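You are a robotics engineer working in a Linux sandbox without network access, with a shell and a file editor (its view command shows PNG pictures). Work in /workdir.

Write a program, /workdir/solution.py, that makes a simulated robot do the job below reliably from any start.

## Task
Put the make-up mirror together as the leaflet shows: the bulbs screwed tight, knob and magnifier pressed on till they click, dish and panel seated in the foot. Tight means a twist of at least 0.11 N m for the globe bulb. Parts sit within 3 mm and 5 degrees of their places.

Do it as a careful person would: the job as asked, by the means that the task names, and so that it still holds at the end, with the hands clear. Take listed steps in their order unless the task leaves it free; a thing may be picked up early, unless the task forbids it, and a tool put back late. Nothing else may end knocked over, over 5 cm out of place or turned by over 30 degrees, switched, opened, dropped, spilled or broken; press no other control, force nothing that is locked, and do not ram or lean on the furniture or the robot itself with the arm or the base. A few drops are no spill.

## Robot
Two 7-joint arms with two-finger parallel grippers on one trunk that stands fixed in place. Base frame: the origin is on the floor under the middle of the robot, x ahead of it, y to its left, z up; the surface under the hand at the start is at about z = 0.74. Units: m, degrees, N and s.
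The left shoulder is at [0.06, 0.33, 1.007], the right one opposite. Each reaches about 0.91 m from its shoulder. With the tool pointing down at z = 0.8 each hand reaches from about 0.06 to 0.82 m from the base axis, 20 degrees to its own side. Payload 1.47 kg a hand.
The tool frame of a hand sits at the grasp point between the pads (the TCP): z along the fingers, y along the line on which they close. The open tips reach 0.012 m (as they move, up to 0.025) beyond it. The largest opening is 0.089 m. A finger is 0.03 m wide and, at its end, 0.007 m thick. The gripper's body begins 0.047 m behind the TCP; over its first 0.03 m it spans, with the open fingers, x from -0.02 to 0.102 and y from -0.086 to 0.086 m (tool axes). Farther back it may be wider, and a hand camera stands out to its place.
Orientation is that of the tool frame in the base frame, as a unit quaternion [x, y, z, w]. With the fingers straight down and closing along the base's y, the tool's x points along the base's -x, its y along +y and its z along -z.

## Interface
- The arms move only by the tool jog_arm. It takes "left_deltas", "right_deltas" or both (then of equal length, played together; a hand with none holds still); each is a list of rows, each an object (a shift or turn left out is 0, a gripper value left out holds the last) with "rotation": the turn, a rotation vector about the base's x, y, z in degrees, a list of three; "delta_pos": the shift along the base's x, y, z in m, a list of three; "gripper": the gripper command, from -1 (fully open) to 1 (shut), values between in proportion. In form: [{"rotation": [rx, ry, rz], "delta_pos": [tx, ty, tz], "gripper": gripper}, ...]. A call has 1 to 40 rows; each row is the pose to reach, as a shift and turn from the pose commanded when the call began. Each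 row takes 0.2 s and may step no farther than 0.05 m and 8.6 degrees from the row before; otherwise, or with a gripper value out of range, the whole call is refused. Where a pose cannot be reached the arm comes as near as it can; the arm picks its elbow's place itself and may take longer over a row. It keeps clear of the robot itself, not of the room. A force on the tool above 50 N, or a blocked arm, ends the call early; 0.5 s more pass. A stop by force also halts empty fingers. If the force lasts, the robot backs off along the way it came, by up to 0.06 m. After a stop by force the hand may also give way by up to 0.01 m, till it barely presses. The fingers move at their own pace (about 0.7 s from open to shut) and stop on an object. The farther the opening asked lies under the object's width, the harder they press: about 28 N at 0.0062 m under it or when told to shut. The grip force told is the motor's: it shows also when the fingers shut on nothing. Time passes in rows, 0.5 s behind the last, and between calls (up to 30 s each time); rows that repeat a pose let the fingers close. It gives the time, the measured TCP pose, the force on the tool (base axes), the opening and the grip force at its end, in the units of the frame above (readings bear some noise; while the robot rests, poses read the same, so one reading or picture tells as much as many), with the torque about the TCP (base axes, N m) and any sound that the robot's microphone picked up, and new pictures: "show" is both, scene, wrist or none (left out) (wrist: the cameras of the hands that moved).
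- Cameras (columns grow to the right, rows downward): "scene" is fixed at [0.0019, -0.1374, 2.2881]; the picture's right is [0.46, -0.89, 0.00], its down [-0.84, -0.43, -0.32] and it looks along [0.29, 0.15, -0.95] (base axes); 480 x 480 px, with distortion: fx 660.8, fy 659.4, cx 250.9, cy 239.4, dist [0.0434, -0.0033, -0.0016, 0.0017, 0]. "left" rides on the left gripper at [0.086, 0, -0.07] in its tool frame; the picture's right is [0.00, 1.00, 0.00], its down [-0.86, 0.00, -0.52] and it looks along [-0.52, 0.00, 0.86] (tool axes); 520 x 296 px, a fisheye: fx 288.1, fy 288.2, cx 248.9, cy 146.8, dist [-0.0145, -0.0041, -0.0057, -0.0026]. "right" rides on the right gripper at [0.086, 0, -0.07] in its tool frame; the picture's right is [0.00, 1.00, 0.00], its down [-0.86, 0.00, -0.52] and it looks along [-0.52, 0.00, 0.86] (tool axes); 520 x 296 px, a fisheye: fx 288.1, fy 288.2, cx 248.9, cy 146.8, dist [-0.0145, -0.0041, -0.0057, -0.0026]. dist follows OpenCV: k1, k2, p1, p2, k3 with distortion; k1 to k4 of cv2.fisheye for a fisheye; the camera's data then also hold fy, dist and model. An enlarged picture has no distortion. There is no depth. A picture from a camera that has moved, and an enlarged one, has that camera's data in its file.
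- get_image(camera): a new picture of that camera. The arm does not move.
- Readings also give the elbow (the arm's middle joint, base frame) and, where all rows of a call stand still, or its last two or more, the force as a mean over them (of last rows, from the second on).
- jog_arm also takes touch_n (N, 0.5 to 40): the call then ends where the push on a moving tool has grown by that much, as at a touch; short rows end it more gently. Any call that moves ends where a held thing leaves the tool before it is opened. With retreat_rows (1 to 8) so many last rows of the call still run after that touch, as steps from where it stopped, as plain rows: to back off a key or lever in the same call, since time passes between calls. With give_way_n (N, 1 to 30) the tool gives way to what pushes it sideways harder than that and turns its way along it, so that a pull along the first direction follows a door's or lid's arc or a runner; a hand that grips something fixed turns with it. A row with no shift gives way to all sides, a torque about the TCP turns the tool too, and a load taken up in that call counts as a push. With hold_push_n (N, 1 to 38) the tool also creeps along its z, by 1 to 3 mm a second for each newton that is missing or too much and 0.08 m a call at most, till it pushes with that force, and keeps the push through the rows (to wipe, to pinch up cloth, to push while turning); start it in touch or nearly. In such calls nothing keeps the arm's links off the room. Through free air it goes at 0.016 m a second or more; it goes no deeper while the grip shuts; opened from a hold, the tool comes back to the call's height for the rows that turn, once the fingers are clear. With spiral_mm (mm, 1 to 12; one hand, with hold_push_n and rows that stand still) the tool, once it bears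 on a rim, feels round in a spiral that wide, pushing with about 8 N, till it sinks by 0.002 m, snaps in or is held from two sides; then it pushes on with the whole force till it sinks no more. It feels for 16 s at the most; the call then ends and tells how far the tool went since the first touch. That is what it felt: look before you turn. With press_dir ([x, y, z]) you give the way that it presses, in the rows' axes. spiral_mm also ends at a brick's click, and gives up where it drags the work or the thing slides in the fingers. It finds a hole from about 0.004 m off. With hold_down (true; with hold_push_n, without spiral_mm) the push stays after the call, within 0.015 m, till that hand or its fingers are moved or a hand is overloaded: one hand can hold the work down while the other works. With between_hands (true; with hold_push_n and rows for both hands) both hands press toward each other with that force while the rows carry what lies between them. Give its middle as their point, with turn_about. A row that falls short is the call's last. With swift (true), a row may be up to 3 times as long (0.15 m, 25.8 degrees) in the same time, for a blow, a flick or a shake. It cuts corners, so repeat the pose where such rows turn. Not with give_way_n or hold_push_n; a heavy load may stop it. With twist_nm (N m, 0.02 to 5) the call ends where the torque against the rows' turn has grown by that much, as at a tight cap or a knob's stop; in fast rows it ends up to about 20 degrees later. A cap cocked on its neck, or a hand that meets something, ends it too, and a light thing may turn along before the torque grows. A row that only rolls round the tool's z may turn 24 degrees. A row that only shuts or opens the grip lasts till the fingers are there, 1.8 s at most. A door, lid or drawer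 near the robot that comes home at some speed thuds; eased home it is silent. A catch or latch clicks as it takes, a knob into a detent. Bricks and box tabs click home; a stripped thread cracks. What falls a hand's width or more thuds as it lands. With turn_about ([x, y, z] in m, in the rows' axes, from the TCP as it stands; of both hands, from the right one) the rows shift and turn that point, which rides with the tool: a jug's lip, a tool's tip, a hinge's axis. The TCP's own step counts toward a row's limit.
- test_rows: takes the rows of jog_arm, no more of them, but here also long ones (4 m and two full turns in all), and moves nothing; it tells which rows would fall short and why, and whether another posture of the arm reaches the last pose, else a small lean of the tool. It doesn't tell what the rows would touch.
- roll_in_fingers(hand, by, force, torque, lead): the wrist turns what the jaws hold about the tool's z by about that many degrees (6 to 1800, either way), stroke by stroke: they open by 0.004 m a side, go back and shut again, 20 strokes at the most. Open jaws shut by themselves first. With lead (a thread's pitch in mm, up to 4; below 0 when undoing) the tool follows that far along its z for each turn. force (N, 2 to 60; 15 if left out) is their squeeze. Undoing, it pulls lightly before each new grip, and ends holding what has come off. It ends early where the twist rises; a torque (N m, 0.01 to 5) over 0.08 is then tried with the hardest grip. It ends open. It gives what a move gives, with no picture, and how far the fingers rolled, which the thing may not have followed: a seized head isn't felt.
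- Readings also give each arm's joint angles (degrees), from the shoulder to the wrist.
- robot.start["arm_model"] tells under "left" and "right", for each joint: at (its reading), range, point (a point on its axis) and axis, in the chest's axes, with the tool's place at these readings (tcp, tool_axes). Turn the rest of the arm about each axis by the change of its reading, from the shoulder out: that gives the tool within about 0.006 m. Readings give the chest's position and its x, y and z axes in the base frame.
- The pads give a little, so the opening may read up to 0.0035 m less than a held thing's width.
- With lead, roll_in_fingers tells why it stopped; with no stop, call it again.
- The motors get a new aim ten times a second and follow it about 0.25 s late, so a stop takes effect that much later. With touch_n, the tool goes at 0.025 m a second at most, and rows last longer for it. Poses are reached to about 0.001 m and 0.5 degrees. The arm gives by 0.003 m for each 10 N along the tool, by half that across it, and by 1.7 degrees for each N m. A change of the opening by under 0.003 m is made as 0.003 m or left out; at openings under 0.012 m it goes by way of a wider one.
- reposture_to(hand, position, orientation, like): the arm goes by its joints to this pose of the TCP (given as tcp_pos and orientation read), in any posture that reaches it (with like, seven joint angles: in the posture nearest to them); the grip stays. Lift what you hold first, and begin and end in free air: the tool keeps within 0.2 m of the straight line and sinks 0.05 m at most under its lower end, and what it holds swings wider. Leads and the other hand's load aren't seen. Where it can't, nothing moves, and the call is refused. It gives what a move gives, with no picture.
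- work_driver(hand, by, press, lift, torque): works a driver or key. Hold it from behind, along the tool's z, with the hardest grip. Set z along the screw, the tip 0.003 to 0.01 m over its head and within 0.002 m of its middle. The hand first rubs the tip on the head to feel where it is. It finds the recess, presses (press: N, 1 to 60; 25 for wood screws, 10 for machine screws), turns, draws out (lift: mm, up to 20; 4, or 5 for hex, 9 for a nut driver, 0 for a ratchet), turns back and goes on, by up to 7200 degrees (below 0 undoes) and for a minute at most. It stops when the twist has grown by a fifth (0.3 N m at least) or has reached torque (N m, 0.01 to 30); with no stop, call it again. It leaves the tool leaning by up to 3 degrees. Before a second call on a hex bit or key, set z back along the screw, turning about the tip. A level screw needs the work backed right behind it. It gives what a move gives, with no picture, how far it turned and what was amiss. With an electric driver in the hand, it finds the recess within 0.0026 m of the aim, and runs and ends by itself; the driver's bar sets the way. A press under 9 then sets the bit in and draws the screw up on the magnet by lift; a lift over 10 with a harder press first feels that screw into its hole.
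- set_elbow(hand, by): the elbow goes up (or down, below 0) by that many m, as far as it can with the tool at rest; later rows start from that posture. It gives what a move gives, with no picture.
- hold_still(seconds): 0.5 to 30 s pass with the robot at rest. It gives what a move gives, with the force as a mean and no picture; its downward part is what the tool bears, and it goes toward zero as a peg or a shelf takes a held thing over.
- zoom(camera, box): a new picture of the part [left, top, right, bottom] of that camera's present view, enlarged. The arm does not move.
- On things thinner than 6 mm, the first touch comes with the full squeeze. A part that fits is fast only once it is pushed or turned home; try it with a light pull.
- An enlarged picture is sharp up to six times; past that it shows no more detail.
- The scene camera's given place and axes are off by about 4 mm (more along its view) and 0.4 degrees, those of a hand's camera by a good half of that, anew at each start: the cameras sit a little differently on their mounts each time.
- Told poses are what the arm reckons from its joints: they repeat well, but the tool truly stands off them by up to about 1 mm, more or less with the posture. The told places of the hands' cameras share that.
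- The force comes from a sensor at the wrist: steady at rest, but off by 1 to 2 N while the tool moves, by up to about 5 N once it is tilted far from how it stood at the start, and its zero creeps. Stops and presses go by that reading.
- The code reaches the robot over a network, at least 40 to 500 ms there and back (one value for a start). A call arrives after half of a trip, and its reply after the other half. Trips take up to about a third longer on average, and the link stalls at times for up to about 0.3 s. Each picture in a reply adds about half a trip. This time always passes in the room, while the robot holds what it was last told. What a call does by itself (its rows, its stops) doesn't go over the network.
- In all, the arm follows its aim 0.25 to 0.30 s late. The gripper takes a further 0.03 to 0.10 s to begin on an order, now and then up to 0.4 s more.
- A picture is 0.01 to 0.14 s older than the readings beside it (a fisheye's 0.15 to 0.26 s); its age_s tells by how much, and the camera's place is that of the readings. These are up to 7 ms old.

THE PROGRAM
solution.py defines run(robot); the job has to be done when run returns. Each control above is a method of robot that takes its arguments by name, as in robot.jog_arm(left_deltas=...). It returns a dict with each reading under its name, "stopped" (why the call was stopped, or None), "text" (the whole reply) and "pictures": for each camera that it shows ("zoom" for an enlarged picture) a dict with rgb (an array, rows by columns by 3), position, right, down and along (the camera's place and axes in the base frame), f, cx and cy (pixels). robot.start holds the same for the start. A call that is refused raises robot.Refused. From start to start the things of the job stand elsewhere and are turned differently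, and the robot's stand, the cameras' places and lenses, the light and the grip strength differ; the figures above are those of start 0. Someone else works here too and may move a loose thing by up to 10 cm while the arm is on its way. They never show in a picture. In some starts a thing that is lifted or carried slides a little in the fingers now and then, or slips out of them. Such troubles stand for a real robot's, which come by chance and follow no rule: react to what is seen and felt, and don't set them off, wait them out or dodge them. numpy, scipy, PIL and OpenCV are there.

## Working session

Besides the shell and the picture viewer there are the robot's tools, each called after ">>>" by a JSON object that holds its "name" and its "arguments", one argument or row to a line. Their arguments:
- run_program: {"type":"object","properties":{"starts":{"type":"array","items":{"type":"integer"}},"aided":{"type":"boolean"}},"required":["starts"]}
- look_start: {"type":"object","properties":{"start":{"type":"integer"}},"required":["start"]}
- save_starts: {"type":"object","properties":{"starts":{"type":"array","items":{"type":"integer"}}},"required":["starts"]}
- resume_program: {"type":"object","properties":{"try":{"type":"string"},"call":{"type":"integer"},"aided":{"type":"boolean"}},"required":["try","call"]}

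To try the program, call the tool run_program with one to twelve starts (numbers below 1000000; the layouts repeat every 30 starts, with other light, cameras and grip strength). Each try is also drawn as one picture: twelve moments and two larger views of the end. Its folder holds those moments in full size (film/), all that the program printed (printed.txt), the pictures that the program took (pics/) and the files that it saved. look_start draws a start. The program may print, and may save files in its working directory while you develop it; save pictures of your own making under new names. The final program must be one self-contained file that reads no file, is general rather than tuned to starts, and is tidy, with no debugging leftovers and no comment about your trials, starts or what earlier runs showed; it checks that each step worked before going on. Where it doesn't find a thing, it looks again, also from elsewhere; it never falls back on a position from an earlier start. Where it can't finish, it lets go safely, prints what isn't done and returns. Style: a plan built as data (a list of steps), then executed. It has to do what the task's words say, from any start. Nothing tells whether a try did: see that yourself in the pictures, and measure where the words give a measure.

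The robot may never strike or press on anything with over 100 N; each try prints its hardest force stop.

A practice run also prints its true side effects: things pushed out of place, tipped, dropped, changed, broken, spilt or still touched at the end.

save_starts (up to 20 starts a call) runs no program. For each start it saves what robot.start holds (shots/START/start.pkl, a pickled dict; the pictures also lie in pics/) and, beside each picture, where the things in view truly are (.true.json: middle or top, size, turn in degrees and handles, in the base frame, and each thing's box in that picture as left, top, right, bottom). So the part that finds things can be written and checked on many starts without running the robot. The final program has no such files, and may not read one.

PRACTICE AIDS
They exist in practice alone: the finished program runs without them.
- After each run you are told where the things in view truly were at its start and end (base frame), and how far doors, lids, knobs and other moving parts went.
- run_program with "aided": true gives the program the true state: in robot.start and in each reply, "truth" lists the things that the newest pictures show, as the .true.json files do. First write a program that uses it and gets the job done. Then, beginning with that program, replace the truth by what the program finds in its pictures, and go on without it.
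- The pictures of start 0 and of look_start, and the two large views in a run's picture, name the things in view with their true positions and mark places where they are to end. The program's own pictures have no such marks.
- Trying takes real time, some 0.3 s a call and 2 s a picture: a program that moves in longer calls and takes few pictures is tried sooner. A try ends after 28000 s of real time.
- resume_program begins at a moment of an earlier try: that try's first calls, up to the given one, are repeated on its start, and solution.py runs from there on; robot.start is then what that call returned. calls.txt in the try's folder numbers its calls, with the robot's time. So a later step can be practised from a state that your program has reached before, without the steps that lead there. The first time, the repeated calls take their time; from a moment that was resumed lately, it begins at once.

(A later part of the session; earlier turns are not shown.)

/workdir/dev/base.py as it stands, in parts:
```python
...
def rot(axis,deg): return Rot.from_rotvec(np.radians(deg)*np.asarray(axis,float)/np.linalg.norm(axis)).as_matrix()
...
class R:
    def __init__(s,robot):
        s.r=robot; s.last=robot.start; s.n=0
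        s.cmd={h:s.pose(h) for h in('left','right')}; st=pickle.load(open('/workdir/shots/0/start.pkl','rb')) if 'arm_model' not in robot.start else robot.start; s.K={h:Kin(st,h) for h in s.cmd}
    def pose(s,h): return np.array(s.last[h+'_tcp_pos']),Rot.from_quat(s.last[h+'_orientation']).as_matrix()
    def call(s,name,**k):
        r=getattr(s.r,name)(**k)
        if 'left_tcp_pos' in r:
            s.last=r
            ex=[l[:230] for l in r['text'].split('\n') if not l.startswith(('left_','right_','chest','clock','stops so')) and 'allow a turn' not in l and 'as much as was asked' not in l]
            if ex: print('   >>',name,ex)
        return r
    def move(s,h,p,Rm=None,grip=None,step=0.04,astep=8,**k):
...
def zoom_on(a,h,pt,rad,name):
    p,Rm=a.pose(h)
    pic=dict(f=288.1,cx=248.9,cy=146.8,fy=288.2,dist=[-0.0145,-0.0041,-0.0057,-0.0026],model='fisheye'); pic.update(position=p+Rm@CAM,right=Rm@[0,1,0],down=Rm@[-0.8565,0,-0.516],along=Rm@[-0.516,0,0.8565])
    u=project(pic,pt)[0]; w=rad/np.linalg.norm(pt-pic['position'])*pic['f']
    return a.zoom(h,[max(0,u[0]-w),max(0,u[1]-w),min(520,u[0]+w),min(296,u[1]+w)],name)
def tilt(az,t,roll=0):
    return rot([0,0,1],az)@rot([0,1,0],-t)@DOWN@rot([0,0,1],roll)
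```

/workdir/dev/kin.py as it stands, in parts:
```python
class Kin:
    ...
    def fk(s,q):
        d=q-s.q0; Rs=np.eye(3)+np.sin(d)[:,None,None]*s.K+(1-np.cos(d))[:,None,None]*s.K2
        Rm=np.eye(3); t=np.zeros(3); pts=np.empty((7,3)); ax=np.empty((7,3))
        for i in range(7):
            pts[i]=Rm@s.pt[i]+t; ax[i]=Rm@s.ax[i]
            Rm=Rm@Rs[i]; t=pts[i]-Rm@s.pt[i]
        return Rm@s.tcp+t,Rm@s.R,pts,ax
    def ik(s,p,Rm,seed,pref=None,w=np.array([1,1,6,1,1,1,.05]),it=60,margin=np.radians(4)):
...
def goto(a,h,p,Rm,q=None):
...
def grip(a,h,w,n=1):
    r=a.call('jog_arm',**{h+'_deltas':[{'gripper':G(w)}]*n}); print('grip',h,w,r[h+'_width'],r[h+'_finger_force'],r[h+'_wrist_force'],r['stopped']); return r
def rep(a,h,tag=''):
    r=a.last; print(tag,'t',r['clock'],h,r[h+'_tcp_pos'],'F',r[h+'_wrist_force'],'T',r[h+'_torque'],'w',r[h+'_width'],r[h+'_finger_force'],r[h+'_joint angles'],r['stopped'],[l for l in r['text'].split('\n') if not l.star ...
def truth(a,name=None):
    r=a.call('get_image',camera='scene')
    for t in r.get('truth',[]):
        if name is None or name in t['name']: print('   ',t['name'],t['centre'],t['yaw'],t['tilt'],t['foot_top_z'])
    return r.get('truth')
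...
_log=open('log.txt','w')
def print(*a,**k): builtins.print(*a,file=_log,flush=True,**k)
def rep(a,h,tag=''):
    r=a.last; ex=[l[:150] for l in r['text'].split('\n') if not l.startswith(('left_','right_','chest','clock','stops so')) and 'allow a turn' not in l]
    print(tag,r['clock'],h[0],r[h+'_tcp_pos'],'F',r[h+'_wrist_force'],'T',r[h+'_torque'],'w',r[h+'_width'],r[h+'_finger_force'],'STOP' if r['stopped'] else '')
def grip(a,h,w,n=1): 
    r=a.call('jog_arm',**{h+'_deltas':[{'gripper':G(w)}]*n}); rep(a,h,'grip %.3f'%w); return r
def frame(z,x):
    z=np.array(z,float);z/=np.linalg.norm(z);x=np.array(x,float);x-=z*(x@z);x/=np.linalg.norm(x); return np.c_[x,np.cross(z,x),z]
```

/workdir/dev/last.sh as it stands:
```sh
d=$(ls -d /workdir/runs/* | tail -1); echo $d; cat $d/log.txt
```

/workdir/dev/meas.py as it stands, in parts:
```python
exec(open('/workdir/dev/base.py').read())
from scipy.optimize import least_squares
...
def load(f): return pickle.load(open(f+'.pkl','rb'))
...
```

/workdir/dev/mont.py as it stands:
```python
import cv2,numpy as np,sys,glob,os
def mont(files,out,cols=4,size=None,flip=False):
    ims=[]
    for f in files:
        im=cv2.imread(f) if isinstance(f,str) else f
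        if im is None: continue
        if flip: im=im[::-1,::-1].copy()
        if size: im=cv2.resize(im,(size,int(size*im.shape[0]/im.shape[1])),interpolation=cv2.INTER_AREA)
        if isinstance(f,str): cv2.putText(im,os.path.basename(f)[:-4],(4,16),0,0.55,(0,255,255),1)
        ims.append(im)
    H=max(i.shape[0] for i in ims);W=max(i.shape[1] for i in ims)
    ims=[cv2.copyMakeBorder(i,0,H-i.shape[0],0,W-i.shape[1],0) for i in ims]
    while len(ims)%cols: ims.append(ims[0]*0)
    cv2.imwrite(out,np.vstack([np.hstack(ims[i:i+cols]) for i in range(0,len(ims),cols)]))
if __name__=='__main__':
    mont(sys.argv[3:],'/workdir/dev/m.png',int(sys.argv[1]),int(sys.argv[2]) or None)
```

View /workdir/dev/m.png

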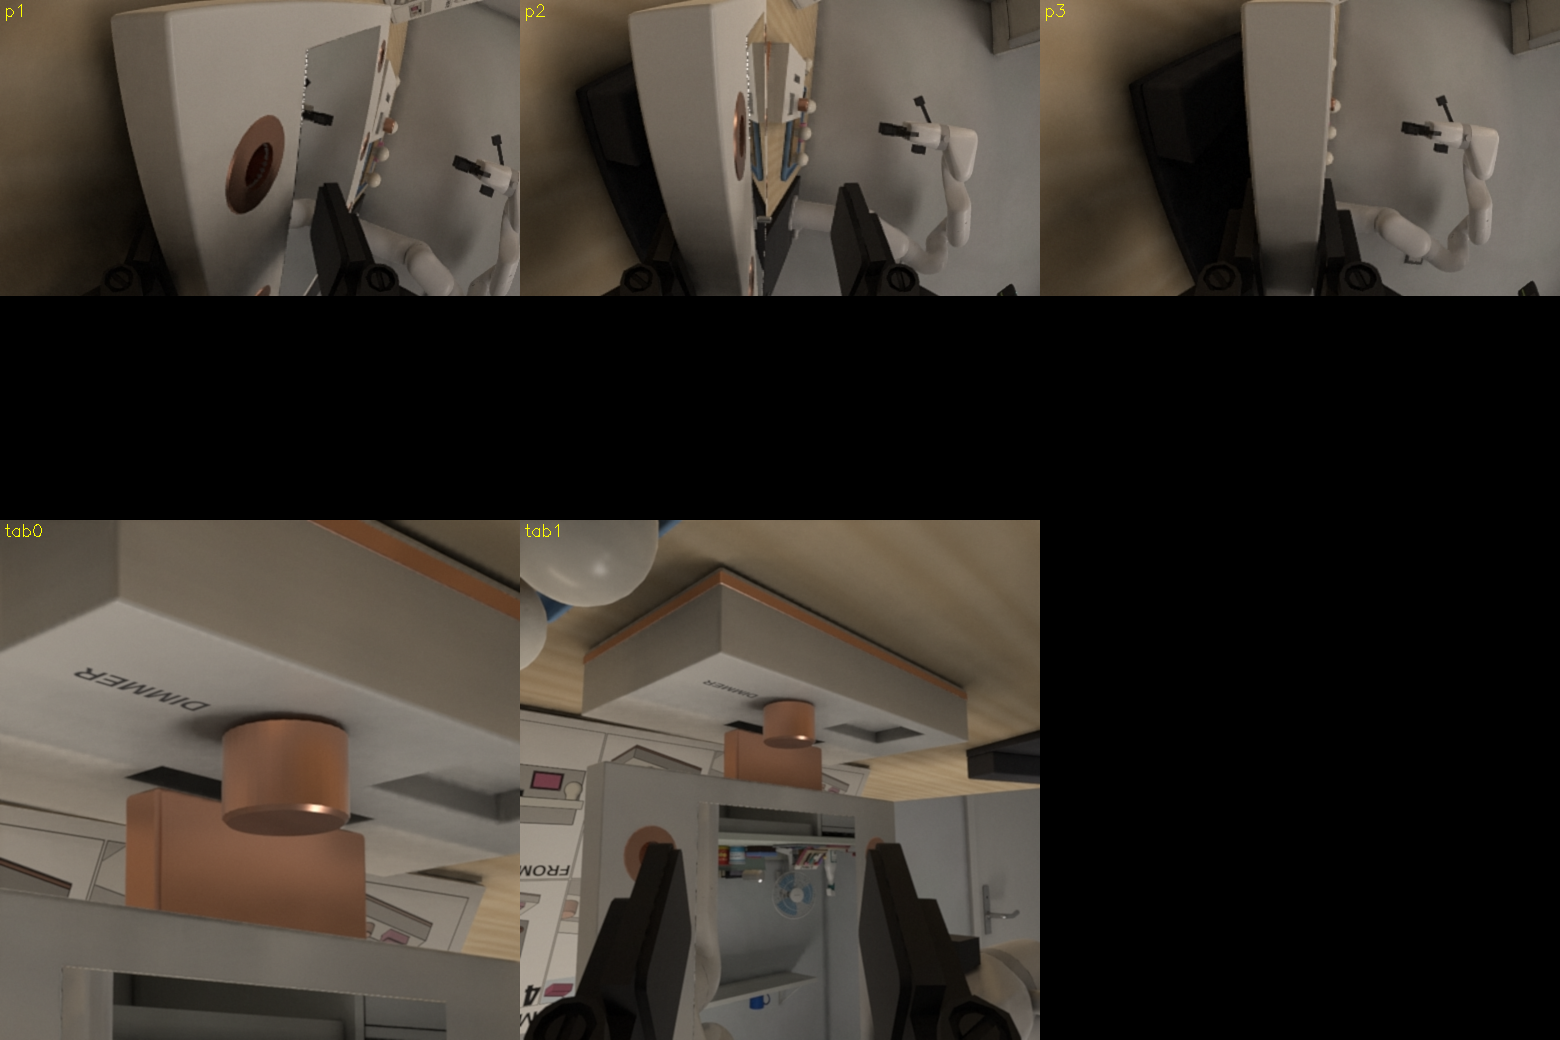

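```bash
cd /workdir; tail -22 runs/010_start0/calls.txt | head -10; cat > dev/ik1.py <<'E'
import os; os.chdir('/tmp')
exec(open('/workdir/dev/base.py').read()); exec(open('/workdir/dev/kin.py').read().replace('def print(','def print2('))
np.set_printoptions(precision=3,suppress=True,linewidth=170)
st=pickle.load(open('/workdir/shots/0/start.pkl','rb')); K=Kin(st,'right')
for fx,fy,az in ((0.47,0.12,0),(0.40,0.12,0),(0.6,0.15,0),(0.5,0.0,0),(0.47,0.12,25)):
  print('foot',fx,fy,az)
  for sy in (-.086,.086):
    for z in (.814,.974):
      for dn in (0,):
        Rz=rot([0,0,1],az); p=np.array([fx,fy,z])+Rz@[0.005-.035,sy,0]
        Rm=Rz@frame([np.cos(np.radians(dn)),0,-np.sin(np.radians(dn))],[0,0,1])
        out=[]
        for j3 in (-30,0,30,60):
          for j5,j6 in ((-120,90),(120,90),(60,-80),(-60,-80)):
            for j7 in (-90,90):
              sd=np.radians([55-j3,10,j3,130,j5,j6,j7]); q=K.ik(p,Rm,sd,sd.copy(),w=np.array([.0,.0,1,.0,.0,.0,.0]))
              if q is not None and abs(np.degrees(q[2])-j3)<3:
                pts=K.fk(q)[2]; s='   %s el %s j6 %s'%(np.degrees(q).round(),pts[3],pts[5])
                if s not in out and pts[5][2]>z: out.append(s)
        print(' sock',sy,z); print('\n'.join(out))
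E
python3 dev/ik1.py
```

```text
54 84.1 s jog_arm
55 87.7 s reposture_to
56 87.8 s get_image
57 89.0 s jog_arm
58 90.1 s hold_still
59 90.2 s get_image
60 90.5 s zoom
61 90.7 s zoom
62 91.8 s jog_arm
63 92.7 s jog_arm
foot 0.47 0.12 0
 sock -0.086 0.814
   [  69.   38.    0.  129. -110.   85.  168.] el [ 0.139 -0.123  1.205] j6 [0.193 0.018 0.888]
   [  39.   43.   30.  131. -122.  102.  161.] el [ 0.225 -0.163  1.19 ] j6 [0.193 0.009 0.886]
   [   2.   75.   60.  135. -162.  128.  131.] el [ 0.348 -0.274  1.055] j6 [ 0.193 -0.023  0.864]
 sock -0.086 0.974
   [  97.   11.  -30.  137. -107.   73.  151.] el [ 0.074 -0.225  1.285] j6 [ 0.193 -0.003  1.04 ]
   [  68.   10.    0.  138. -109.   78.  149.] el [ 0.099 -0.236  1.287] j6 [ 0.193 -0.005  1.039]
   [  39.   11.   30.  138. -111.   83.  148.] el [ 0.123 -0.246  1.285] j6 [ 0.193 -0.006  1.038]
   [  10.   18.   60.  139. -116.   92.  145.] el [ 0.168 -0.265  1.276] j6 [ 0.193 -0.01   1.036]
 sock 0.086 0.814
   [ 98.  60. -30.  93. -84.  64. 150.] el [ 0.049 -0.052  1.112] j6 [0.193 0.168 0.88 ]
   [  75.   55.    0.   94. -103.   82.  149.] el [ 0.13  -0.069  1.131] j6 [0.193 0.167 0.879]
   [  52.   60.   30.   95. -122.  100.  144.] el [ 0.211 -0.097  1.113] j6 [0.193 0.161 0.875]
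   [  29.   81.   60.   98. -156.  118.  126.] el [ 0.294 -0.147  1.027] j6 [0.193 0.144 0.858]
 sock 0.086 0.974
   [ 98.  38. -30. 101. -89.  66. 138.] el [ 0.055 -0.113  1.21 ] j6 [0.193 0.155 1.03 ]
   [  75.   34.    0.  102. -101.   79.  137.] el [ 0.115 -0.13   1.22 ] j6 [0.193 0.154 1.029]
   [  51.   38.   30.  103. -113.   92.  134.] el [ 0.176 -0.147  1.211] j6 [0.193 0.151 1.026]
   [  29.   53.   60.  105. -132.  109.  125.] el [ 0.256 -0.169  1.164] j6 [0.193 0.144 1.017]
foot 0.4 0.12 0
 sock -0.086 0.814
   [110.  42. -30. 133. -90.  70. 171.] el [ 0.007 -0.105  1.195] j6 [0.123 0.022 0.889]
   [  80.   37.    0.  133. -100.   88.  170.] el [ 0.098 -0.117  1.211] j6 [0.123 0.02  0.889]
   [  49.   42.   30.  134. -111.  106.  166.] el [ 0.189 -0.14   1.196] j6 [0.123 0.015 0.888]
   [  14.   71.   60.  138. -146.  136.  143.] el [ 0.326 -0.216  1.075] j6 [ 0.123 -0.012  0.875]
 sock -0.086 0.974
   [108.   8. -30. 142. -98.  81. 150.] el [ 0.058 -0.241  1.291] j6 [ 0.123 -0.004  1.04 ]
   [ 79.   7.   0. 142. -99.  84. 149.] el [ 0.077 -0.245  1.292] j6 [ 0.123 -0.005  1.039]
   [  50.    8.   30.  142. -101.   88.  149.] el [ 0.095 -0.248  1.291] j6 [ 0.123 -0.006  1.039]
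   [  21.   13.   60.  142. -104.   94.  147.] el [ 0.13  -0.255  1.286] j6 [ 0.123 -0.007  1.038]
 sock 0.086 0.814
   [106.  59. -30.  97. -78.  68. 150.] el [ 0.008 -0.06   1.121] j6 [0.123 0.168 0.88 ]
   [ 83.  53.   0.  97. -96.  86. 151.] el [ 0.094 -0.066  1.14 ] j6 [0.123 0.169 0.88 ]
   [  59.   58.   30.   98. -115.  105.  146.] el [ 0.179 -0.082  1.121] j6 [0.123 0.164 0.877]
   [  36.   80.   60.  102. -149.  126.  130.] el [ 0.27  -0.121  1.034] j6 [0.123 0.148 0.863]
 sock 0.086 0.974
   [107.  35. -30. 105. -85.  72. 137.] el [ 0.025 -0.124  1.219] j6 [0.123 0.155 1.03 ]
   [ 83.  32.   0. 105. -95.  85. 137.] el [ 0.086 -0.133  1.228] j6 [0.123 0.155 1.03 ]
   [  58.   35.   30.  106. -106.   98.  135.] el [ 0.147 -0.141  1.22 ] j6 [0.123 0.153 1.028]
   [  36.   50.   60.  108. -125.  115.  128.] el [ 0.229 -0.151  1.175] j6 [0.123 0.146 1.021]
foot 0.6 0.15 0
 sock -0.086 0.814
   [  81.   52.  -30.  109. -111.   60.  169.] el [ 0.126 -0.078  1.15 ] j6 [0.323 0.049 0.888]
   [  55.   46.    0.  111. -123.   77.  161.] el [ 0.204 -0.128  1.171] j6 [0.323 0.039 0.886]
   [  27.   52.   30.  113. -138.   92.  150.] el [ 0.278 -0.19   1.153] j6 [0.323 0.026 0.88 ]
   [  -2.   79.   60.  116. -171.  108.  124.] el [ 0.354 -0.297  1.039] j6 [0.323 0.001 0.856]
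 sock -0.086 0.974
   [  80.   27.  -30.  117. -114.   58.  152.] el [ 0.116 -0.165  1.248] j6 [0.323 0.028 1.041]
   [  53.   23.    0.  118. -120.   68.  147.] el [ 0.158 -0.198  1.255] j6 [0.323 0.023 1.038]
   [  26.   26.   30.  119. -126.   77.  142.] el [ 0.201 -0.231  1.25 ] j6 [0.323 0.017 1.034]
   [   1.   40.   60.  121. -138.   90.  132.] el [ 0.267 -0.282  1.215] j6 [0.323 0.007 1.025]
 sock 0.086 0.814
   [ 80.  72. -30.  69. -87.  56. 143.] el [ 0.135 -0.046  1.054] j6 [0.323 0.19  0.874]
   [  63.   67.    0.   70. -110.   72.  140.] el [ 0.192 -0.071  1.071] j6 [0.323 0.188 0.872]
   [  45.   72.   30.   72. -134.   87.  133.] el [ 0.249 -0.105  1.056] j6 [0.323 0.18  0.866]
   [  29.   87.   60.   74. -164.   98.  118.] el [ 0.296 -0.15   0.995] j6 [0.323 0.169 0.85 ]
 sock 0.086 0.974
   [ 82.  52. -30.  79. -90.  54. 132.] el [ 0.123 -0.079  1.154] j6 [0.323 0.18  1.025]
   [  63.   47.    0.   79. -107.   68.  130.] el [ 0.176 -0.107  1.166] j6 [0.323 0.178 1.023]
   [  43.   51.   30.   81. -124.   82.  125.] el [ 0.23  -0.136  1.155] j6 [0.323 0.174 1.017]
   [  26.   65.   60.   83. -147.   95.  114.] el [ 0.29  -0.168  1.106] j6 [0.323 0.166 1.005]
foot 0.5 0.0 0
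 sock -0.086 0.814
   [  22.   36.   30.  148. -134.  103.  168.] el [ 0.245 -0.227  1.216] j6 [ 0.223 -0.102  0.888]
 sock -0.086 0.974
   [  83.   -5.  -30.  155. -124.   74.  155.] el [ 0.089 -0.313  1.303] j6 [ 0.223 -0.119  1.043]
   [  53.   -4.   -0.  154. -124.   73.  156.] el [ 0.079 -0.305  1.303] j6 [ 0.223 -0.117  1.043]
   [  22.   -5.   30.  154. -123.   71.  157.] el [ 0.07  -0.297  1.303] j6 [ 0.223 -0.116  1.044]
   [  -8.   -8.   60.  154. -122.   67.  159.] el [ 0.053 -0.283  1.301] j6 [ 0.223 -0.113  1.045]
 sock 0.086 0.814
   [ 95.  49. -30. 116. -99.  64. 166.] el [ 0.065 -0.078  1.165] j6 [0.223 0.068 0.888]
   [  67.   43.    0.  117. -111.   83.  162.] el [ 0.152 -0.109  1.184] j6 [0.223 0.063 0.886]
   [  39.   48.   30.  119. -125.  100.  155.] el [ 0.237 -0.152  1.167] j6 [0.223 0.053 0.883]
   [   8.   76.   60.  123. -161.  122.  129.] el [ 0.342 -0.244  1.051] j6 [0.223 0.027 0.862]
 sock 0.086 0.974
   [  94.   21.  -30.  125. -104.   68.  148.] el [ 0.076 -0.18   1.263] j6 [0.223 0.046 1.039]
   [  66.   19.    0.  125. -109.   76.  146.] el [ 0.117 -0.199  1.268] j6 [0.223 0.044 1.037]
   [  39.   21.   30.  126. -115.   85.  143.] el [ 0.159 -0.218  1.264] j6 [0.223 0.041 1.035]
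   [  12.   33.   60.  127. -124.   98.  137.] el [ 0.227 -0.248  1.239] j6 [0.223 0.034 1.03 ]
foot 0.47 0.12 25
 sock -0.086 0.814
   [  86.   40.  -30.  138. -144.   74. -169.] el [ 0.102 -0.111  1.204] j6 [ 0.249 -0.061  0.888]
   [  17.   39.   30.  142. -165.   92.  161.] el [ 0.262 -0.241  1.206] j6 [ 0.266 -0.097  0.886]
   [-39.  98.  60. 140. 149.  81. 102.] el [ 0.311 -0.475  0.94 ] j6 [ 0.287 -0.142  0.83 ]
 sock -0.086 0.974
   [  79.    3.  -30.  145. -152.   61.  167.] el [ 0.097 -0.275  1.297] j6 [ 0.263 -0.091  1.048]
   [  49.    3.   -0.  145. -152.   61.  166.] el [ 0.103 -0.28   1.297] j6 [ 0.263 -0.092  1.048]
   [  19.    3.   30.  146. -152.   62.  164.] el [ 0.109 -0.285  1.297] j6 [ 0.264 -0.094  1.047]
   [ -11.    5.   60.  146. -153.   63.  162.] el [ 0.119 -0.295  1.296] j6 [ 0.265 -0.096  1.046]
 sock 0.086 0.814
   [  72.   42.    0.  120. -132.   78.  167.] el [ 0.134 -0.107  1.189] j6 [0.19  0.065 0.888]
   [  42.   47.   30.  122. -145.   91.  154.] el [ 0.226 -0.146  1.172] j6 [0.197 0.051 0.882]
 sock 0.086 0.974
   [  98.   20.  -30.  125. -125.   58.  157.] el [ 0.066 -0.185  1.267] j6 [0.195 0.054 1.044]
   [  70.   17.    0.  126. -129.   65.  152.] el [ 0.107 -0.201  1.271] j6 [0.198 0.049 1.041]
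   [  42.   20.   30.  127. -132.   72.  148.] el [ 0.148 -0.217  1.268] j6 [0.2   0.044 1.038]
   [  14.   31.   60.  129. -140.   82.  138.] el [ 0.217 -0.243  1.244] j6 [0.204 0.035 1.031]
```

```bash
cd /workdir; cat >> dev/kin.py <<'E'
def gq(a,h,p,Rm,sd):
    sd=np.radians(sd); q=a.K[h].ik(np.array(p,float),Rm,sd,sd.copy(),w=np.array([.0,.0,1,.0,.0,.0,.0]))
    return goto(a,h,p,Rm,q)
E
cat dev/base.py dev/kin.py > solution.py; cat >> solution.py <<'E'
def run(robot):
    a=R(robot); h='left'
    p,Rm=a.pose(h)
    a.move(h,p+[0,0,-0.04],step=.002,touch_n=6); rep(a,h,'in'); truth(a,'panel')
    if a.pose(h)[0][2]>p[2]-0.03:
        a.call('jog_arm',left_deltas=[{}]*3,hold_push_n=10,spiral_mm=3,press_dir=[0,0,-1]); rep(a,h,'spiral'); truth(a,'panel')
        a.cmd[h]=a.pose(h)
    grip(a,h,0.04); truth(a,'panel')
    a.move(h,a.cmd[h][0]+[0,0.06,0.0]); a.move(h,a.cmd[h][0]+[0,0.0,0.14])
    Rt=frame([0,0,-1],[0,1,0])
    goto(a,h,[0.485,0.12,1.08],Rt); a.move(h,[0.485,0.12,1.004]); grip(a,h,0); truth(a,'panel')
    h='right'
    gq(a,h,[0.312,-0.049,0.9],tilt(180,0),[10,-10,30,150,10,60,30]); grip(a,h,0.05)
    a.move(h,[0.312,-0.049,0.7945]); grip(a,h,0); a.move(h,[0.312,-0.049,0.87]); zoom_on(a,h,a.pose(h)[0]-[0,0,.03],0.03,'b0')
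    S=np.array([0.476,0.12-0.086,0.894]); Rm=frame([1,0,0],[0,0,1])
    gq(a,h,S-[0.12,0,0],Rm,[39,27,30,135,-116,92,155])
    a.move(h,S-[0.0475+0.015,0,0]); a.call('hold_still',seconds=.5); rep(a,h,'front'); zoom_on(a,h,S-[.01,0,0],0.04,'b1'); truth(a,'')
E
```

```text
(no output)
```

>>> {"name": "resume_program", "arguments": {
  "try": "010_start0",
  "call": 58,
  "aided": true
}}

```text
start 0: the program ran to its end; ended at 123 s after 21 calls; force stops 0; side effects: vm panel is still touched; vm bulb0 is still touched; picture: runs/011_start0/film.png
truly, at the start (base frame, m): mirror foot middle [0.395, 0.127, 0.762], turned -104.0 degrees; mirror panel middle [0.377, 0.424, 0.782], turned -68.0 degrees; pink ring dish middle [0.362, -0.177, 0.756], turned 0.0 degrees; globe bulb middle [0.312, -0.049, 0.771], turned 90.0 degrees; globe bulb middle [0.374, -0.049, 0.771], turned 90.0 degrees; globe bulb middle [0.436, -0.049, 0.771], turned 90.0 degrees; globe bulb middle [0.539, -0.135, 0.756], turned 175.0 degrees; globe bulb middle [0.433, -0.317, 0.756], turned -161.0 degrees; globe bulb middle [0.436, -0.106, 0.771], turned 90.0 degrees; dimmer knob middle [0.296, -0.177, 0.752], turned 90.0 degrees; round magnifier middle [0.449, -0.189, 0.751], turned -53.0 degrees; mirror leaflet middle [0.73, 0.202, 0.873], turned -85.0 degrees; blue parts tray middle [0.374, -0.121, 0.749], turned -90.0 degrees; foam mirror rest middle [0.39, 0.43, 0.755], turned -68.0 degrees
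truly, at the end (base frame, m): mirror foot middle [0.47, 0.12, 0.762], turned -89.0 degrees; mirror panel middle [0.481, 0.12, 0.882], turned -90.0 degrees; pink ring dish middle [0.362, -0.177, 0.756], turned 0.0 degrees; globe bulb middle [0.436, 0.034, 0.895], turned 90.0 degrees; globe bulb middle [0.374, -0.049, 0.771], turned 90.0 degrees; globe bulb middle [0.436, -0.05, 0.771], turned 90.0 degrees; globe bulb middle [0.539, -0.135, 0.756], turned 175.0 degrees; globe bulb middle [0.433, -0.317, 0.756], turned -161.0 degrees; globe bulb middle [0.436, -0.107, 0.771], turned 90.0 degrees; dimmer knob middle [0.44, 0.084, 0.786], turned 105.0 degrees; round magnifier middle [0.449, -0.189, 0.751], turned -53.0 degrees; blue parts tray middle [0.374, -0.121, 0.749], turned -90.0 degrees; mirror leaflet middle [0.73, 0.202, 0.873], turned -85.0 degrees; foam mirror rest middle [0.39, 0.43, 0.755], turned -67.0 degrees
```

```bash
cd /workdir; sh dev/last.sh; cd runs/011_start0; tail -3 calls.txt; python3 ../../dev/mont.py 3 520 b0.png b1.png $(ls film/* | tail -1)
```

```text
/workdir/runs/011_start0
MOVE [0.4852 0.2211 0.9271] 94.7 l [0.4853, 0.2212, 0.9353] F [-0.7, -0.2, -3.3] T [0.44, 0.12, -0.04] w 0.018 27.6 STOP
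in 94.7 l [0.4853, 0.2212, 0.9353] F [-0.7, -0.2, -3.3] T [0.44, 0.12, -0.04] w 0.018 27.6 STOP
    mirror panel [0.481, 0.12, 0.882] -90.0 90 [0.748, 1.016]
grip 0.040 95.9 l [0.4855, 0.2212, 0.9354] F [0.0, 0.1, -0.1] T [-0.03, 0.06, -0.06] w 0.0396 0.1 
    mirror panel [0.481, 0.12, 0.882] -90.0 90 [0.748, 1.016]
goto left [0.485 0.12  1.08 ] [2.6, -0.9, 23.4, 99.3, 0.5, 81.6, 115.8] 
grip 0.000 106.8 l [0.4846, 0.1207, 1.0043] F [-0.2, 0.5, 0.4] T [-0.03, 0.04, 0.06] w 0.018 27.5 
    mirror panel [0.481, 0.12, 0.882] -90.0 90 [0.748, 1.016]
goto right [ 0.312 -0.049  0.9  ] [17.2, -14.8, 30.4, 142.1, 9.2, 50.9, 40.9] 
grip 0.050 112.2 r [0.312, -0.0491, 0.9002] F [0.0, -0.1, 0.0] T [0.02, 0.0, 0.01] w 0.0496 0.0 
grip 0.000 115.3 r [0.312, -0.0488, 0.7942] F [0.3, -0.2, 0.0] T [0.03, 0.05, 0.01] w 0.0328 28.4 
goto right [0.356 0.034 0.894] [53.0, 23.4, 29.3, 139.8, -103.1, 96.9, 158.7] 
front 122.8 r [0.4133, 0.0338, 0.8944] F [0.4, -0.4, 0.0] T [0.02, 0.02, 0.07] w 0.0328 28.3 
    mirror foot [0.47, 0.12, 0.762] -89.0 0 [0.74, 0.784]
    mirror panel [0.481, 0.12, 0.882] -90.0 90 [0.748, 1.016]
    pink ring dish [0.362, -0.177, 0.756] 0.0 0 [0.744, 0.768]
    globe bulb [0.436, 0.034, 0.895] 90.0 90 [0.878, 0.911]
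    globe bulb [0.374, -0.049, 0.771] 90.0 0 [0.747, 0.796]
    globe bulb [0.436, -0.05, 0.771] 90.0 0 [0.747, 0.796]
    globe bulb [0.539, -0.135, 0.756] 175.0 90 [0.74, 0.773]
    globe bulb [0.433, -0.317, 0.756] -161.0 90 [0.74, 0.773]
    globe bulb [0.436, -0.107, 0.771] 90.0 0 [0.747, 0.796]
    dimmer knob [0.44, 0.084, 0.786] 105.0 0 [0.778, 0.795]
    round magnifier [0.449, -0.189, 0.751] -53.0 0 [0.744, 0.758]
    blue parts tray [0.374, -0.121, 0.749] -90.0 0 [0.74, 0.758]
    mirror leaflet [0.73, 0.202, 0.873] -85.0 0 [0.74, 1.005]
    foam mirror rest [0.39, 0.43, 0.755] -67.0 0 [0.74, 0.77]
77 122.8 s hold_still
78 122.9 s zoom
79 123.2 s get_image
```

View /workdir/dev/m.png

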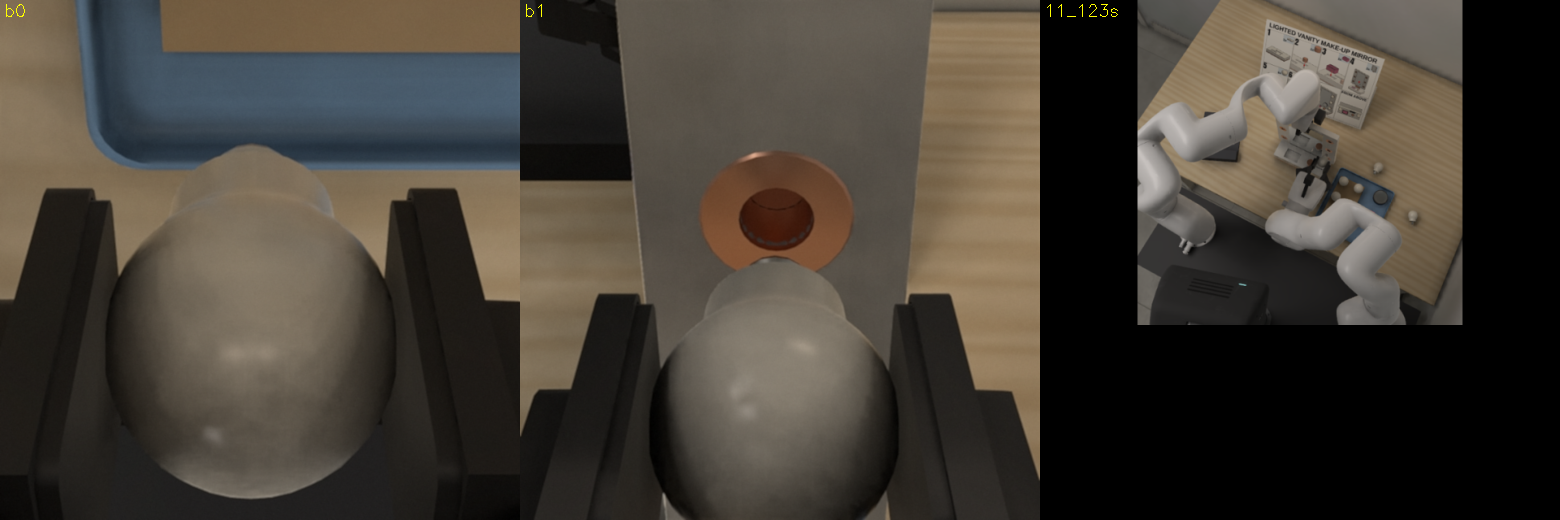

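```bash
cd /workdir; cat dev/base.py dev/kin.py > solution.py; cat >> solution.py <<'E'
def tb(a,S):
    r=a.call('get_image',camera='right')
    for t in r['truth']:
        if 'bulb' in t['name'] and np.linalg.norm(np.array(t['centre'])-S)<0.06: print('      bulb',t['centre'],t['yaw'],t['tilt'],t['foot_top_z'])
def run(robot):
    a=R(robot); h='right'
    S=np.array([0.476,0.12-0.086,0.8955]); Rm=frame([1,0,0],[0,0,1])
    a.move(h,S-[0.0475+0.005,0,0],rot([1,0,0],-120)@Rm); a.call('hold_still',seconds=.5); rep(a,h,'front'); zoom_on(a,h,S,0.04,'b1')
    a.move(h,S-[0.0475-0.015,0,0],step=.002,touch_n=3); rep(a,h,'touch'); tb(a,S); zoom_on(a,h,S,0.04,'b2')
    for k in range(4):
        for i in range(4):
            a.call('jog_arm',right_deltas=[{'rotation':[8*j,0,0]} for j in range(1,5)]+[{'rotation':[32,0,0]}]*2,hold_push_n=5,twist_nm=0.1); rep(a,h,'turn')
        tb(a,S)
        a.cmd[h]=a.pose(h); grip(a,h,0.042); tb(a,S); zoom_on(a,h,S,0.04,'b3%d'%k)
        a.move(h,a.cmd[h][0],rot([1,0,0],-120)@Rm); grip(a,h,0)
E
```

```text
(no output)
```

>>> {"name": "resume_program", "arguments": {
  "try": "011_start0",
  "call": 77,
  "aided": true
}}

```text
start 0: the program ran to its end; ended at 191 s after 46 calls; force stops 0; side effects: vm panel is still touched; vm bulb0 is still touched; picture: runs/012_start0/film.png
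truly, at the start (base frame, m): mirror foot middle [0.395, 0.127, 0.762], turned -104.0 degrees; mirror panel middle [0.377, 0.424, 0.782], turned -68.0 degrees; pink ring dish middle [0.362, -0.177, 0.756], turned 0.0 degrees; globe bulb middle [0.312, -0.049, 0.771], turned 90.0 degrees; globe bulb middle [0.374, -0.049, 0.771], turned 90.0 degrees; globe bulb middle [0.436, -0.049, 0.771], turned 90.0 degrees; globe bulb middle [0.539, -0.135, 0.756], turned 175.0 degrees; globe bulb middle [0.433, -0.317, 0.756], turned -161.0 degrees; globe bulb middle [0.436, -0.106, 0.771], turned 90.0 degrees; dimmer knob middle [0.296, -0.177, 0.752], turned 90.0 degrees; round magnifier middle [0.449, -0.189, 0.751], turned -53.0 degrees; mirror leaflet middle [0.73, 0.202, 0.873], turned -85.0 degrees; blue parts tray middle [0.374, -0.121, 0.749], turned -90.0 degrees; foam mirror rest middle [0.39, 0.43, 0.755], turned -68.0 degrees
truly, at the end (base frame, m): mirror foot middle [0.47, 0.12, 0.762], turned -90.0 degrees; mirror panel middle [0.481, 0.12, 0.882], turned -90.0 degrees; pink ring dish middle [0.362, -0.177, 0.756], turned 0.0 degrees; globe bulb middle [0.457, 0.034, 0.896], turned 90.0 degrees; globe bulb middle [0.374, -0.049, 0.771], turned 90.0 degrees; globe bulb middle [0.436, -0.049, 0.771], turned 90.0 degrees; globe bulb middle [0.539, -0.135, 0.756], turned 175.0 degrees; globe bulb middle [0.433, -0.317, 0.756], turned -161.0 degrees; globe bulb middle [0.436, -0.106, 0.771], turned 90.0 degrees; dimmer knob middle [0.441, 0.084, 0.786], turned 103.0 degrees; round magnifier middle [0.449, -0.189, 0.751], turned -53.0 degrees; blue parts tray middle [0.374, -0.121, 0.749], turned -90.0 degrees; mirror leaflet middle [0.73, 0.202, 0.873],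 turned -85.0 degrees; foam mirror rest middle [0.39, 0.43, 0.755], turned -67.0 degrees
```

```bash
cd /workdir; sh dev/last.sh; cd runs/012_start0; tail -3 calls.txt; python3 ../../dev/mont.py 3 420 b1.png b2.png b3?.png
```

```text
/workdir/runs/012_start0
front 127.2 r [0.4235, 0.0336, 0.8961] F [0.5, -0.5, -0.1] T [0.02, 0.01, 0.08] w 0.0328 28.0 
MOVE [0.4435 0.034  0.8955] 129.4 r [0.4306, 0.0335, 0.8959] F [0.2, -0.3, -0.2] T [0.01, -0.02, 0.12] w 0.0328 27.7 STOP
touch 129.4 r [0.4306, 0.0335, 0.8959] F [0.2, -0.3, -0.2] T [0.01, -0.02, 0.12] w 0.0328 27.7 STOP
      bulb [0.454, 0.034, 0.896] -90.0 90 [0.873, 0.918]
turn 131.7 r [0.4317, 0.0339, 0.8957] F [-4.0, -2.3, 1.1] T [0.0, -0.05, 0.11] w 0.0328 28.2 
turn 133.6 r [0.432, 0.0339, 0.8958] F [-4.3, -2.4, 1.1] T [0.0, 0.02, 0.04] w 0.0328 27.7 
turn 135.4 r [0.4321, 0.034, 0.8958] F [-4.1, -2.9, 1.2] T [0.0, 0.02, 0.04] w 0.0328 28.1 
turn 137.3 r [0.4323, 0.0338, 0.8961] F [-5.2, -2.4, 1.6] T [0.0, 0.01, 0.12] w 0.0328 28.3 
      bulb [0.455, 0.034, 0.896] 90.0 90 [0.877, 0.915]
grip 0.042 139.4 r [0.4318, 0.0333, 0.896] F [0.4, -0.4, 0.1] T [0.02, 0.01, 0.09] w 0.0424 0.0 
      bulb [0.455, 0.034, 0.896] 90.0 90 [0.877, 0.915]
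grip 0.000 144.8 r [0.4354, 0.0335, 0.8959] F [0.0, -0.3, 0.0] T [0.01, 0.0, 0.09] w 0.0324 28.1 
turn 146.7 r [0.4368, 0.0339, 0.8957] F [-4.2, -1.2, 0.3] T [0.0, -0.03, 0.07] w 0.0324 27.4 
turn 148.5 r [0.437, 0.034, 0.8957] F [-6.2, -2.9, 1.8] T [0.0, 0.21, 0.12] w 0.0324 27.1 
turn 150.4 r [0.4372, 0.0339, 0.8957] F [-6.2, -2.6, 1.7] T [-0.01, 0.11, 0.09] w 0.0324 28.1 
turn 152.3 r [0.4372, 0.0339, 0.8957] F [-3.9, -1.3, 0.5] T [0.0, -0.02, 0.19] w 0.0324 27.9 
      bulb [0.456, 0.034, 0.896] -90.0 90 [0.873, 0.919]
grip 0.042 154.0 r [0.4379, 0.034, 0.8957] F [0.3, -0.3, 0.1] T [0.02, 0.01, 0.07] w 0.042 0.1 
      bulb [0.456, 0.034, 0.896] -90.0 90 [0.873, 0.919]
grip 0.000 159.6 r [0.4397, 0.0342, 0.8957] F [0.1, 0.7, 0.4] T [0.01, 0.09, 0.13] w 0.0316 27.4 
turn 161.4 r [0.441, 0.0342, 0.8961] F [-4.3, 0.0, 0.2] T [0.01, -0.02, 0.21] w 0.0316 28.1 
turn 163.3 r [0.4413, 0.034, 0.8965] F [-6.8, -1.0, 1.2] T [0.0, 0.01, 0.03] w 0.0316 27.9 
turn 165.1 r [0.4413, 0.0334, 0.8965] F [-5.2, -2.2, 3.1] T [0.0, 0.06, 0.1] w 0.0316 27.6 
turn 167.0 r [0.4415, 0.0332, 0.8966] F [-5.1, -2.2, 3.1] T [-0.01, 0.07, 0.13] w 0.0316 27.7 
      bulb [0.457, 0.034, 0.896] -90.0 90 [0.878, 0.914]
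grip 0.042 169.1 r [0.441, 0.0329, 0.8966] F [0.3, -0.4, 0.1] T [0.02, 0.03, 0.08] w 0.0424 0.0 
      bulb [0.457, 0.034, 0.896] -90.0 90 [0.878, 0.914]
grip 0.000 175.4 r [0.4434, 0.034, 0.8954] F [-0.1, -0.4, 0.3] T [0.02, 0.05, 0.1] w 0.0324 27.9 
turn 177.3 r [0.4446, 0.0341, 0.8959] F [-4.8, -2.0, 1.2] T [0.0, 0.0, 0.05] w 0.0324 27.6 
turn 179.2 r [0.4448, 0.0339, 0.8962] F [-4.8, -1.0, 1.0] T [0.0, 0.12, 0.02] w 0.0324 27.7 
turn 181.0 r [0.4448, 0.0339, 0.8964] F [-4.4, -2.5, 1.8] T [-0.01, 0.16, 0.07] w 0.0324 27.6 
turn 182.9 r [0.4451, 0.0337, 0.8964] F [-5.6, -3.4, 3.9] T [0.01, 0.09, 0.08] w 0.0324 27.9 
      bulb [0.458, 0.034, 0.896] 90.0 90 [0.873, 0.919]
grip 0.042 185.0 r [0.4446, 0.0334, 0.8961] F [0.3, -0.3, 0.0] T [0.02, 0.01, 0.07] w 0.042 0.0 
      bulb [0.458, 0.034, 0.896] 90.0 90 [0.873, 0.919]
grip 0.000 190.6 r [0.4473, 0.0334, 0.8959] F [0.0, -1.1, 0.9] T [0.02, 0.01, 0.07] w 0.0324 27.7 
121 185.4 s zoom
122 189.5 s jog_arm
123 190.6 s jog_arm
```

View /workdir/dev/m.png

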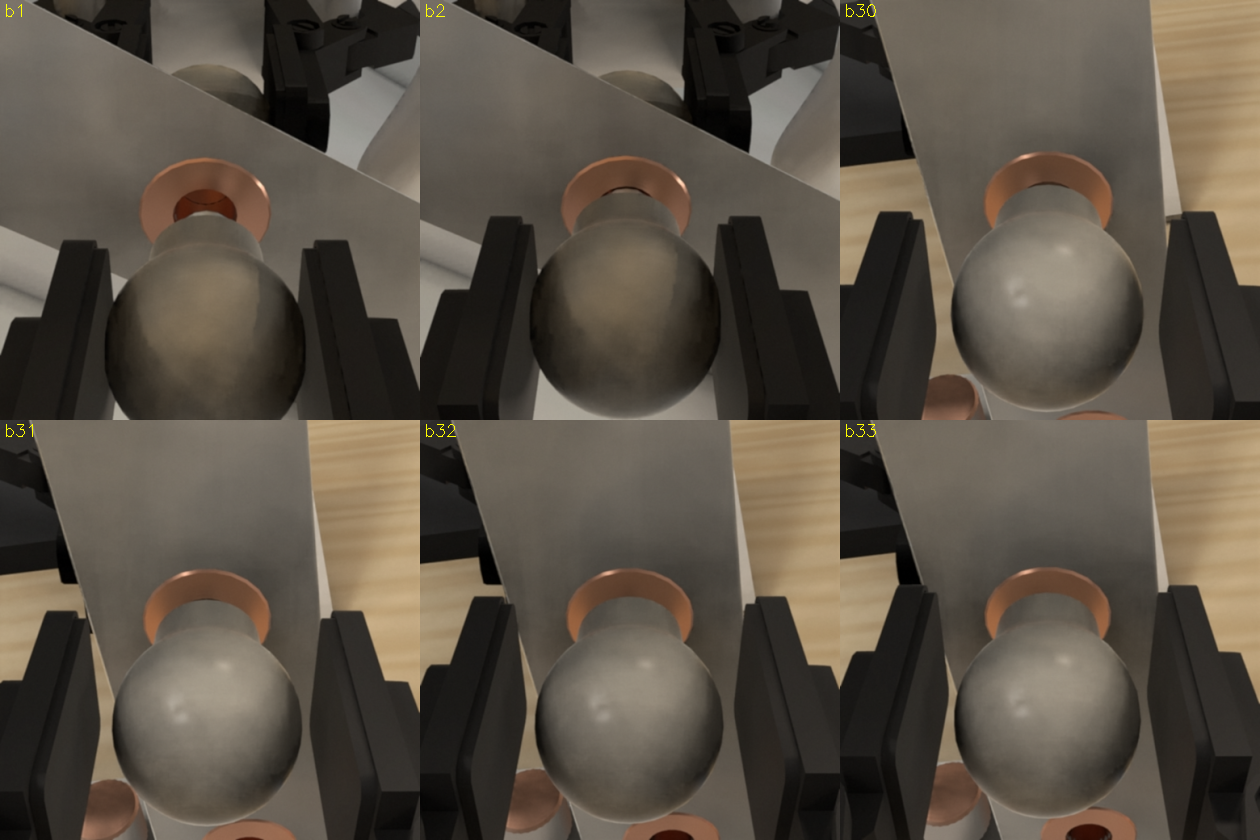

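```bash
cd /workdir; cat dev/base.py dev/kin.py > solution.py; cat >> solution.py <<'E'
def tb(a,S):
    r=a.call('get_image',camera='right')
    for t in r['truth']:
        if 'bulb' in t['name'] and np.linalg.norm(np.array(t['centre'])-S)<0.06: print('      bulb',t['centre'],t['yaw'],t['tilt'],t['foot_top_z'])
def run(robot):
    a=R(robot); h='right'
    S=np.array([0.476,0.12-0.086,0.8955]); Rm=frame([1,0,0],[0,0,1])
    grip(a,h,0.042); a.move(h,[0.436,0.034,0.896]); grip(a,h,0)
    hot=0
    for k in range(5):
        for i in range(12):
            a.call('jog_arm',right_deltas=[{'rotation':[10,0,0],'delta_pos':[0.00007,0,0]}]*2); r=a.last; print(k,i,r['right_torque'],r['right_wrist_force'],r['right_joint angles'][6],r['right_width'])
            hot+=r['right_torque'][0]<-0.1
        tb(a,S)
        a.cmd[h]=a.pose(h); grip(a,h,0.042); zoom_on(a,h,S,0.04,'b3%d'%k)
        if hot>14: break
        a.move(h,a.cmd[h][0],rot([1,0,0],-120)@Rm); grip(a,h,0)
E
```

```text
(no output)
```

>>> {"name": "resume_program", "arguments": {
  "try": "012_start0",
  "call": 123,
  "aided": true
}}

```text
start 0: the program ran to its end; ended at 293 s after 88 calls; force stops 0; side effects: vm panel is still touched; vm bulb0 is still touched; picture: runs/013_start0/film.png
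truly, at the start (base frame, m): mirror foot middle [0.395, 0.127, 0.762], turned -104.0 degrees; mirror panel middle [0.377, 0.424, 0.782], turned -68.0 degrees; pink ring dish middle [0.362, -0.177, 0.756], turned 0.0 degrees; globe bulb middle [0.312, -0.049, 0.771], turned 90.0 degrees; globe bulb middle [0.374, -0.049, 0.771], turned 90.0 degrees; globe bulb middle [0.436, -0.049, 0.771], turned 90.0 degrees; globe bulb middle [0.539, -0.135, 0.756], turned 175.0 degrees; globe bulb middle [0.433, -0.317, 0.756], turned -161.0 degrees; globe bulb middle [0.436, -0.106, 0.771], turned 90.0 degrees; dimmer knob middle [0.296, -0.177, 0.752], turned 90.0 degrees; round magnifier middle [0.449, -0.189, 0.751], turned -53.0 degrees; mirror leaflet middle [0.73, 0.202, 0.873], turned -85.0 degrees; blue parts tray middle [0.374, -0.121, 0.749], turned -90.0 degrees; foam mirror rest middle [0.39, 0.43, 0.755], turned -68.0 degrees
truly, at the end (base frame, m): mirror foot middle [0.47, 0.12, 0.762], turned -90.0 degrees; mirror panel middle [0.481, 0.12, 0.882], turned -90.0 degrees; pink ring dish middle [0.362, -0.177, 0.756], turned 0.0 degrees; globe bulb middle [0.461, 0.034, 0.896], turned -90.0 degrees; globe bulb middle [0.374, -0.049, 0.771], turned 90.0 degrees; globe bulb middle [0.436, -0.049, 0.771], turned 90.0 degrees; globe bulb middle [0.539, -0.135, 0.756], turned 175.0 degrees; globe bulb middle [0.433, -0.317, 0.756], turned -161.0 degrees; globe bulb middle [0.436, -0.106, 0.771], turned 90.0 degrees; dimmer knob middle [0.441, 0.084, 0.786], turned 103.0 degrees; round magnifier middle [0.449, -0.189, 0.751], turned -53.0 degrees; blue parts tray middle [0.374, -0.121, 0.749], turned -90.0 degrees; mirror leaflet middle [0.73, 0.202, 0.873],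 turned -85.0 degrees; foam mirror rest middle [0.39, 0.43, 0.755], turned -67.0 degrees
```

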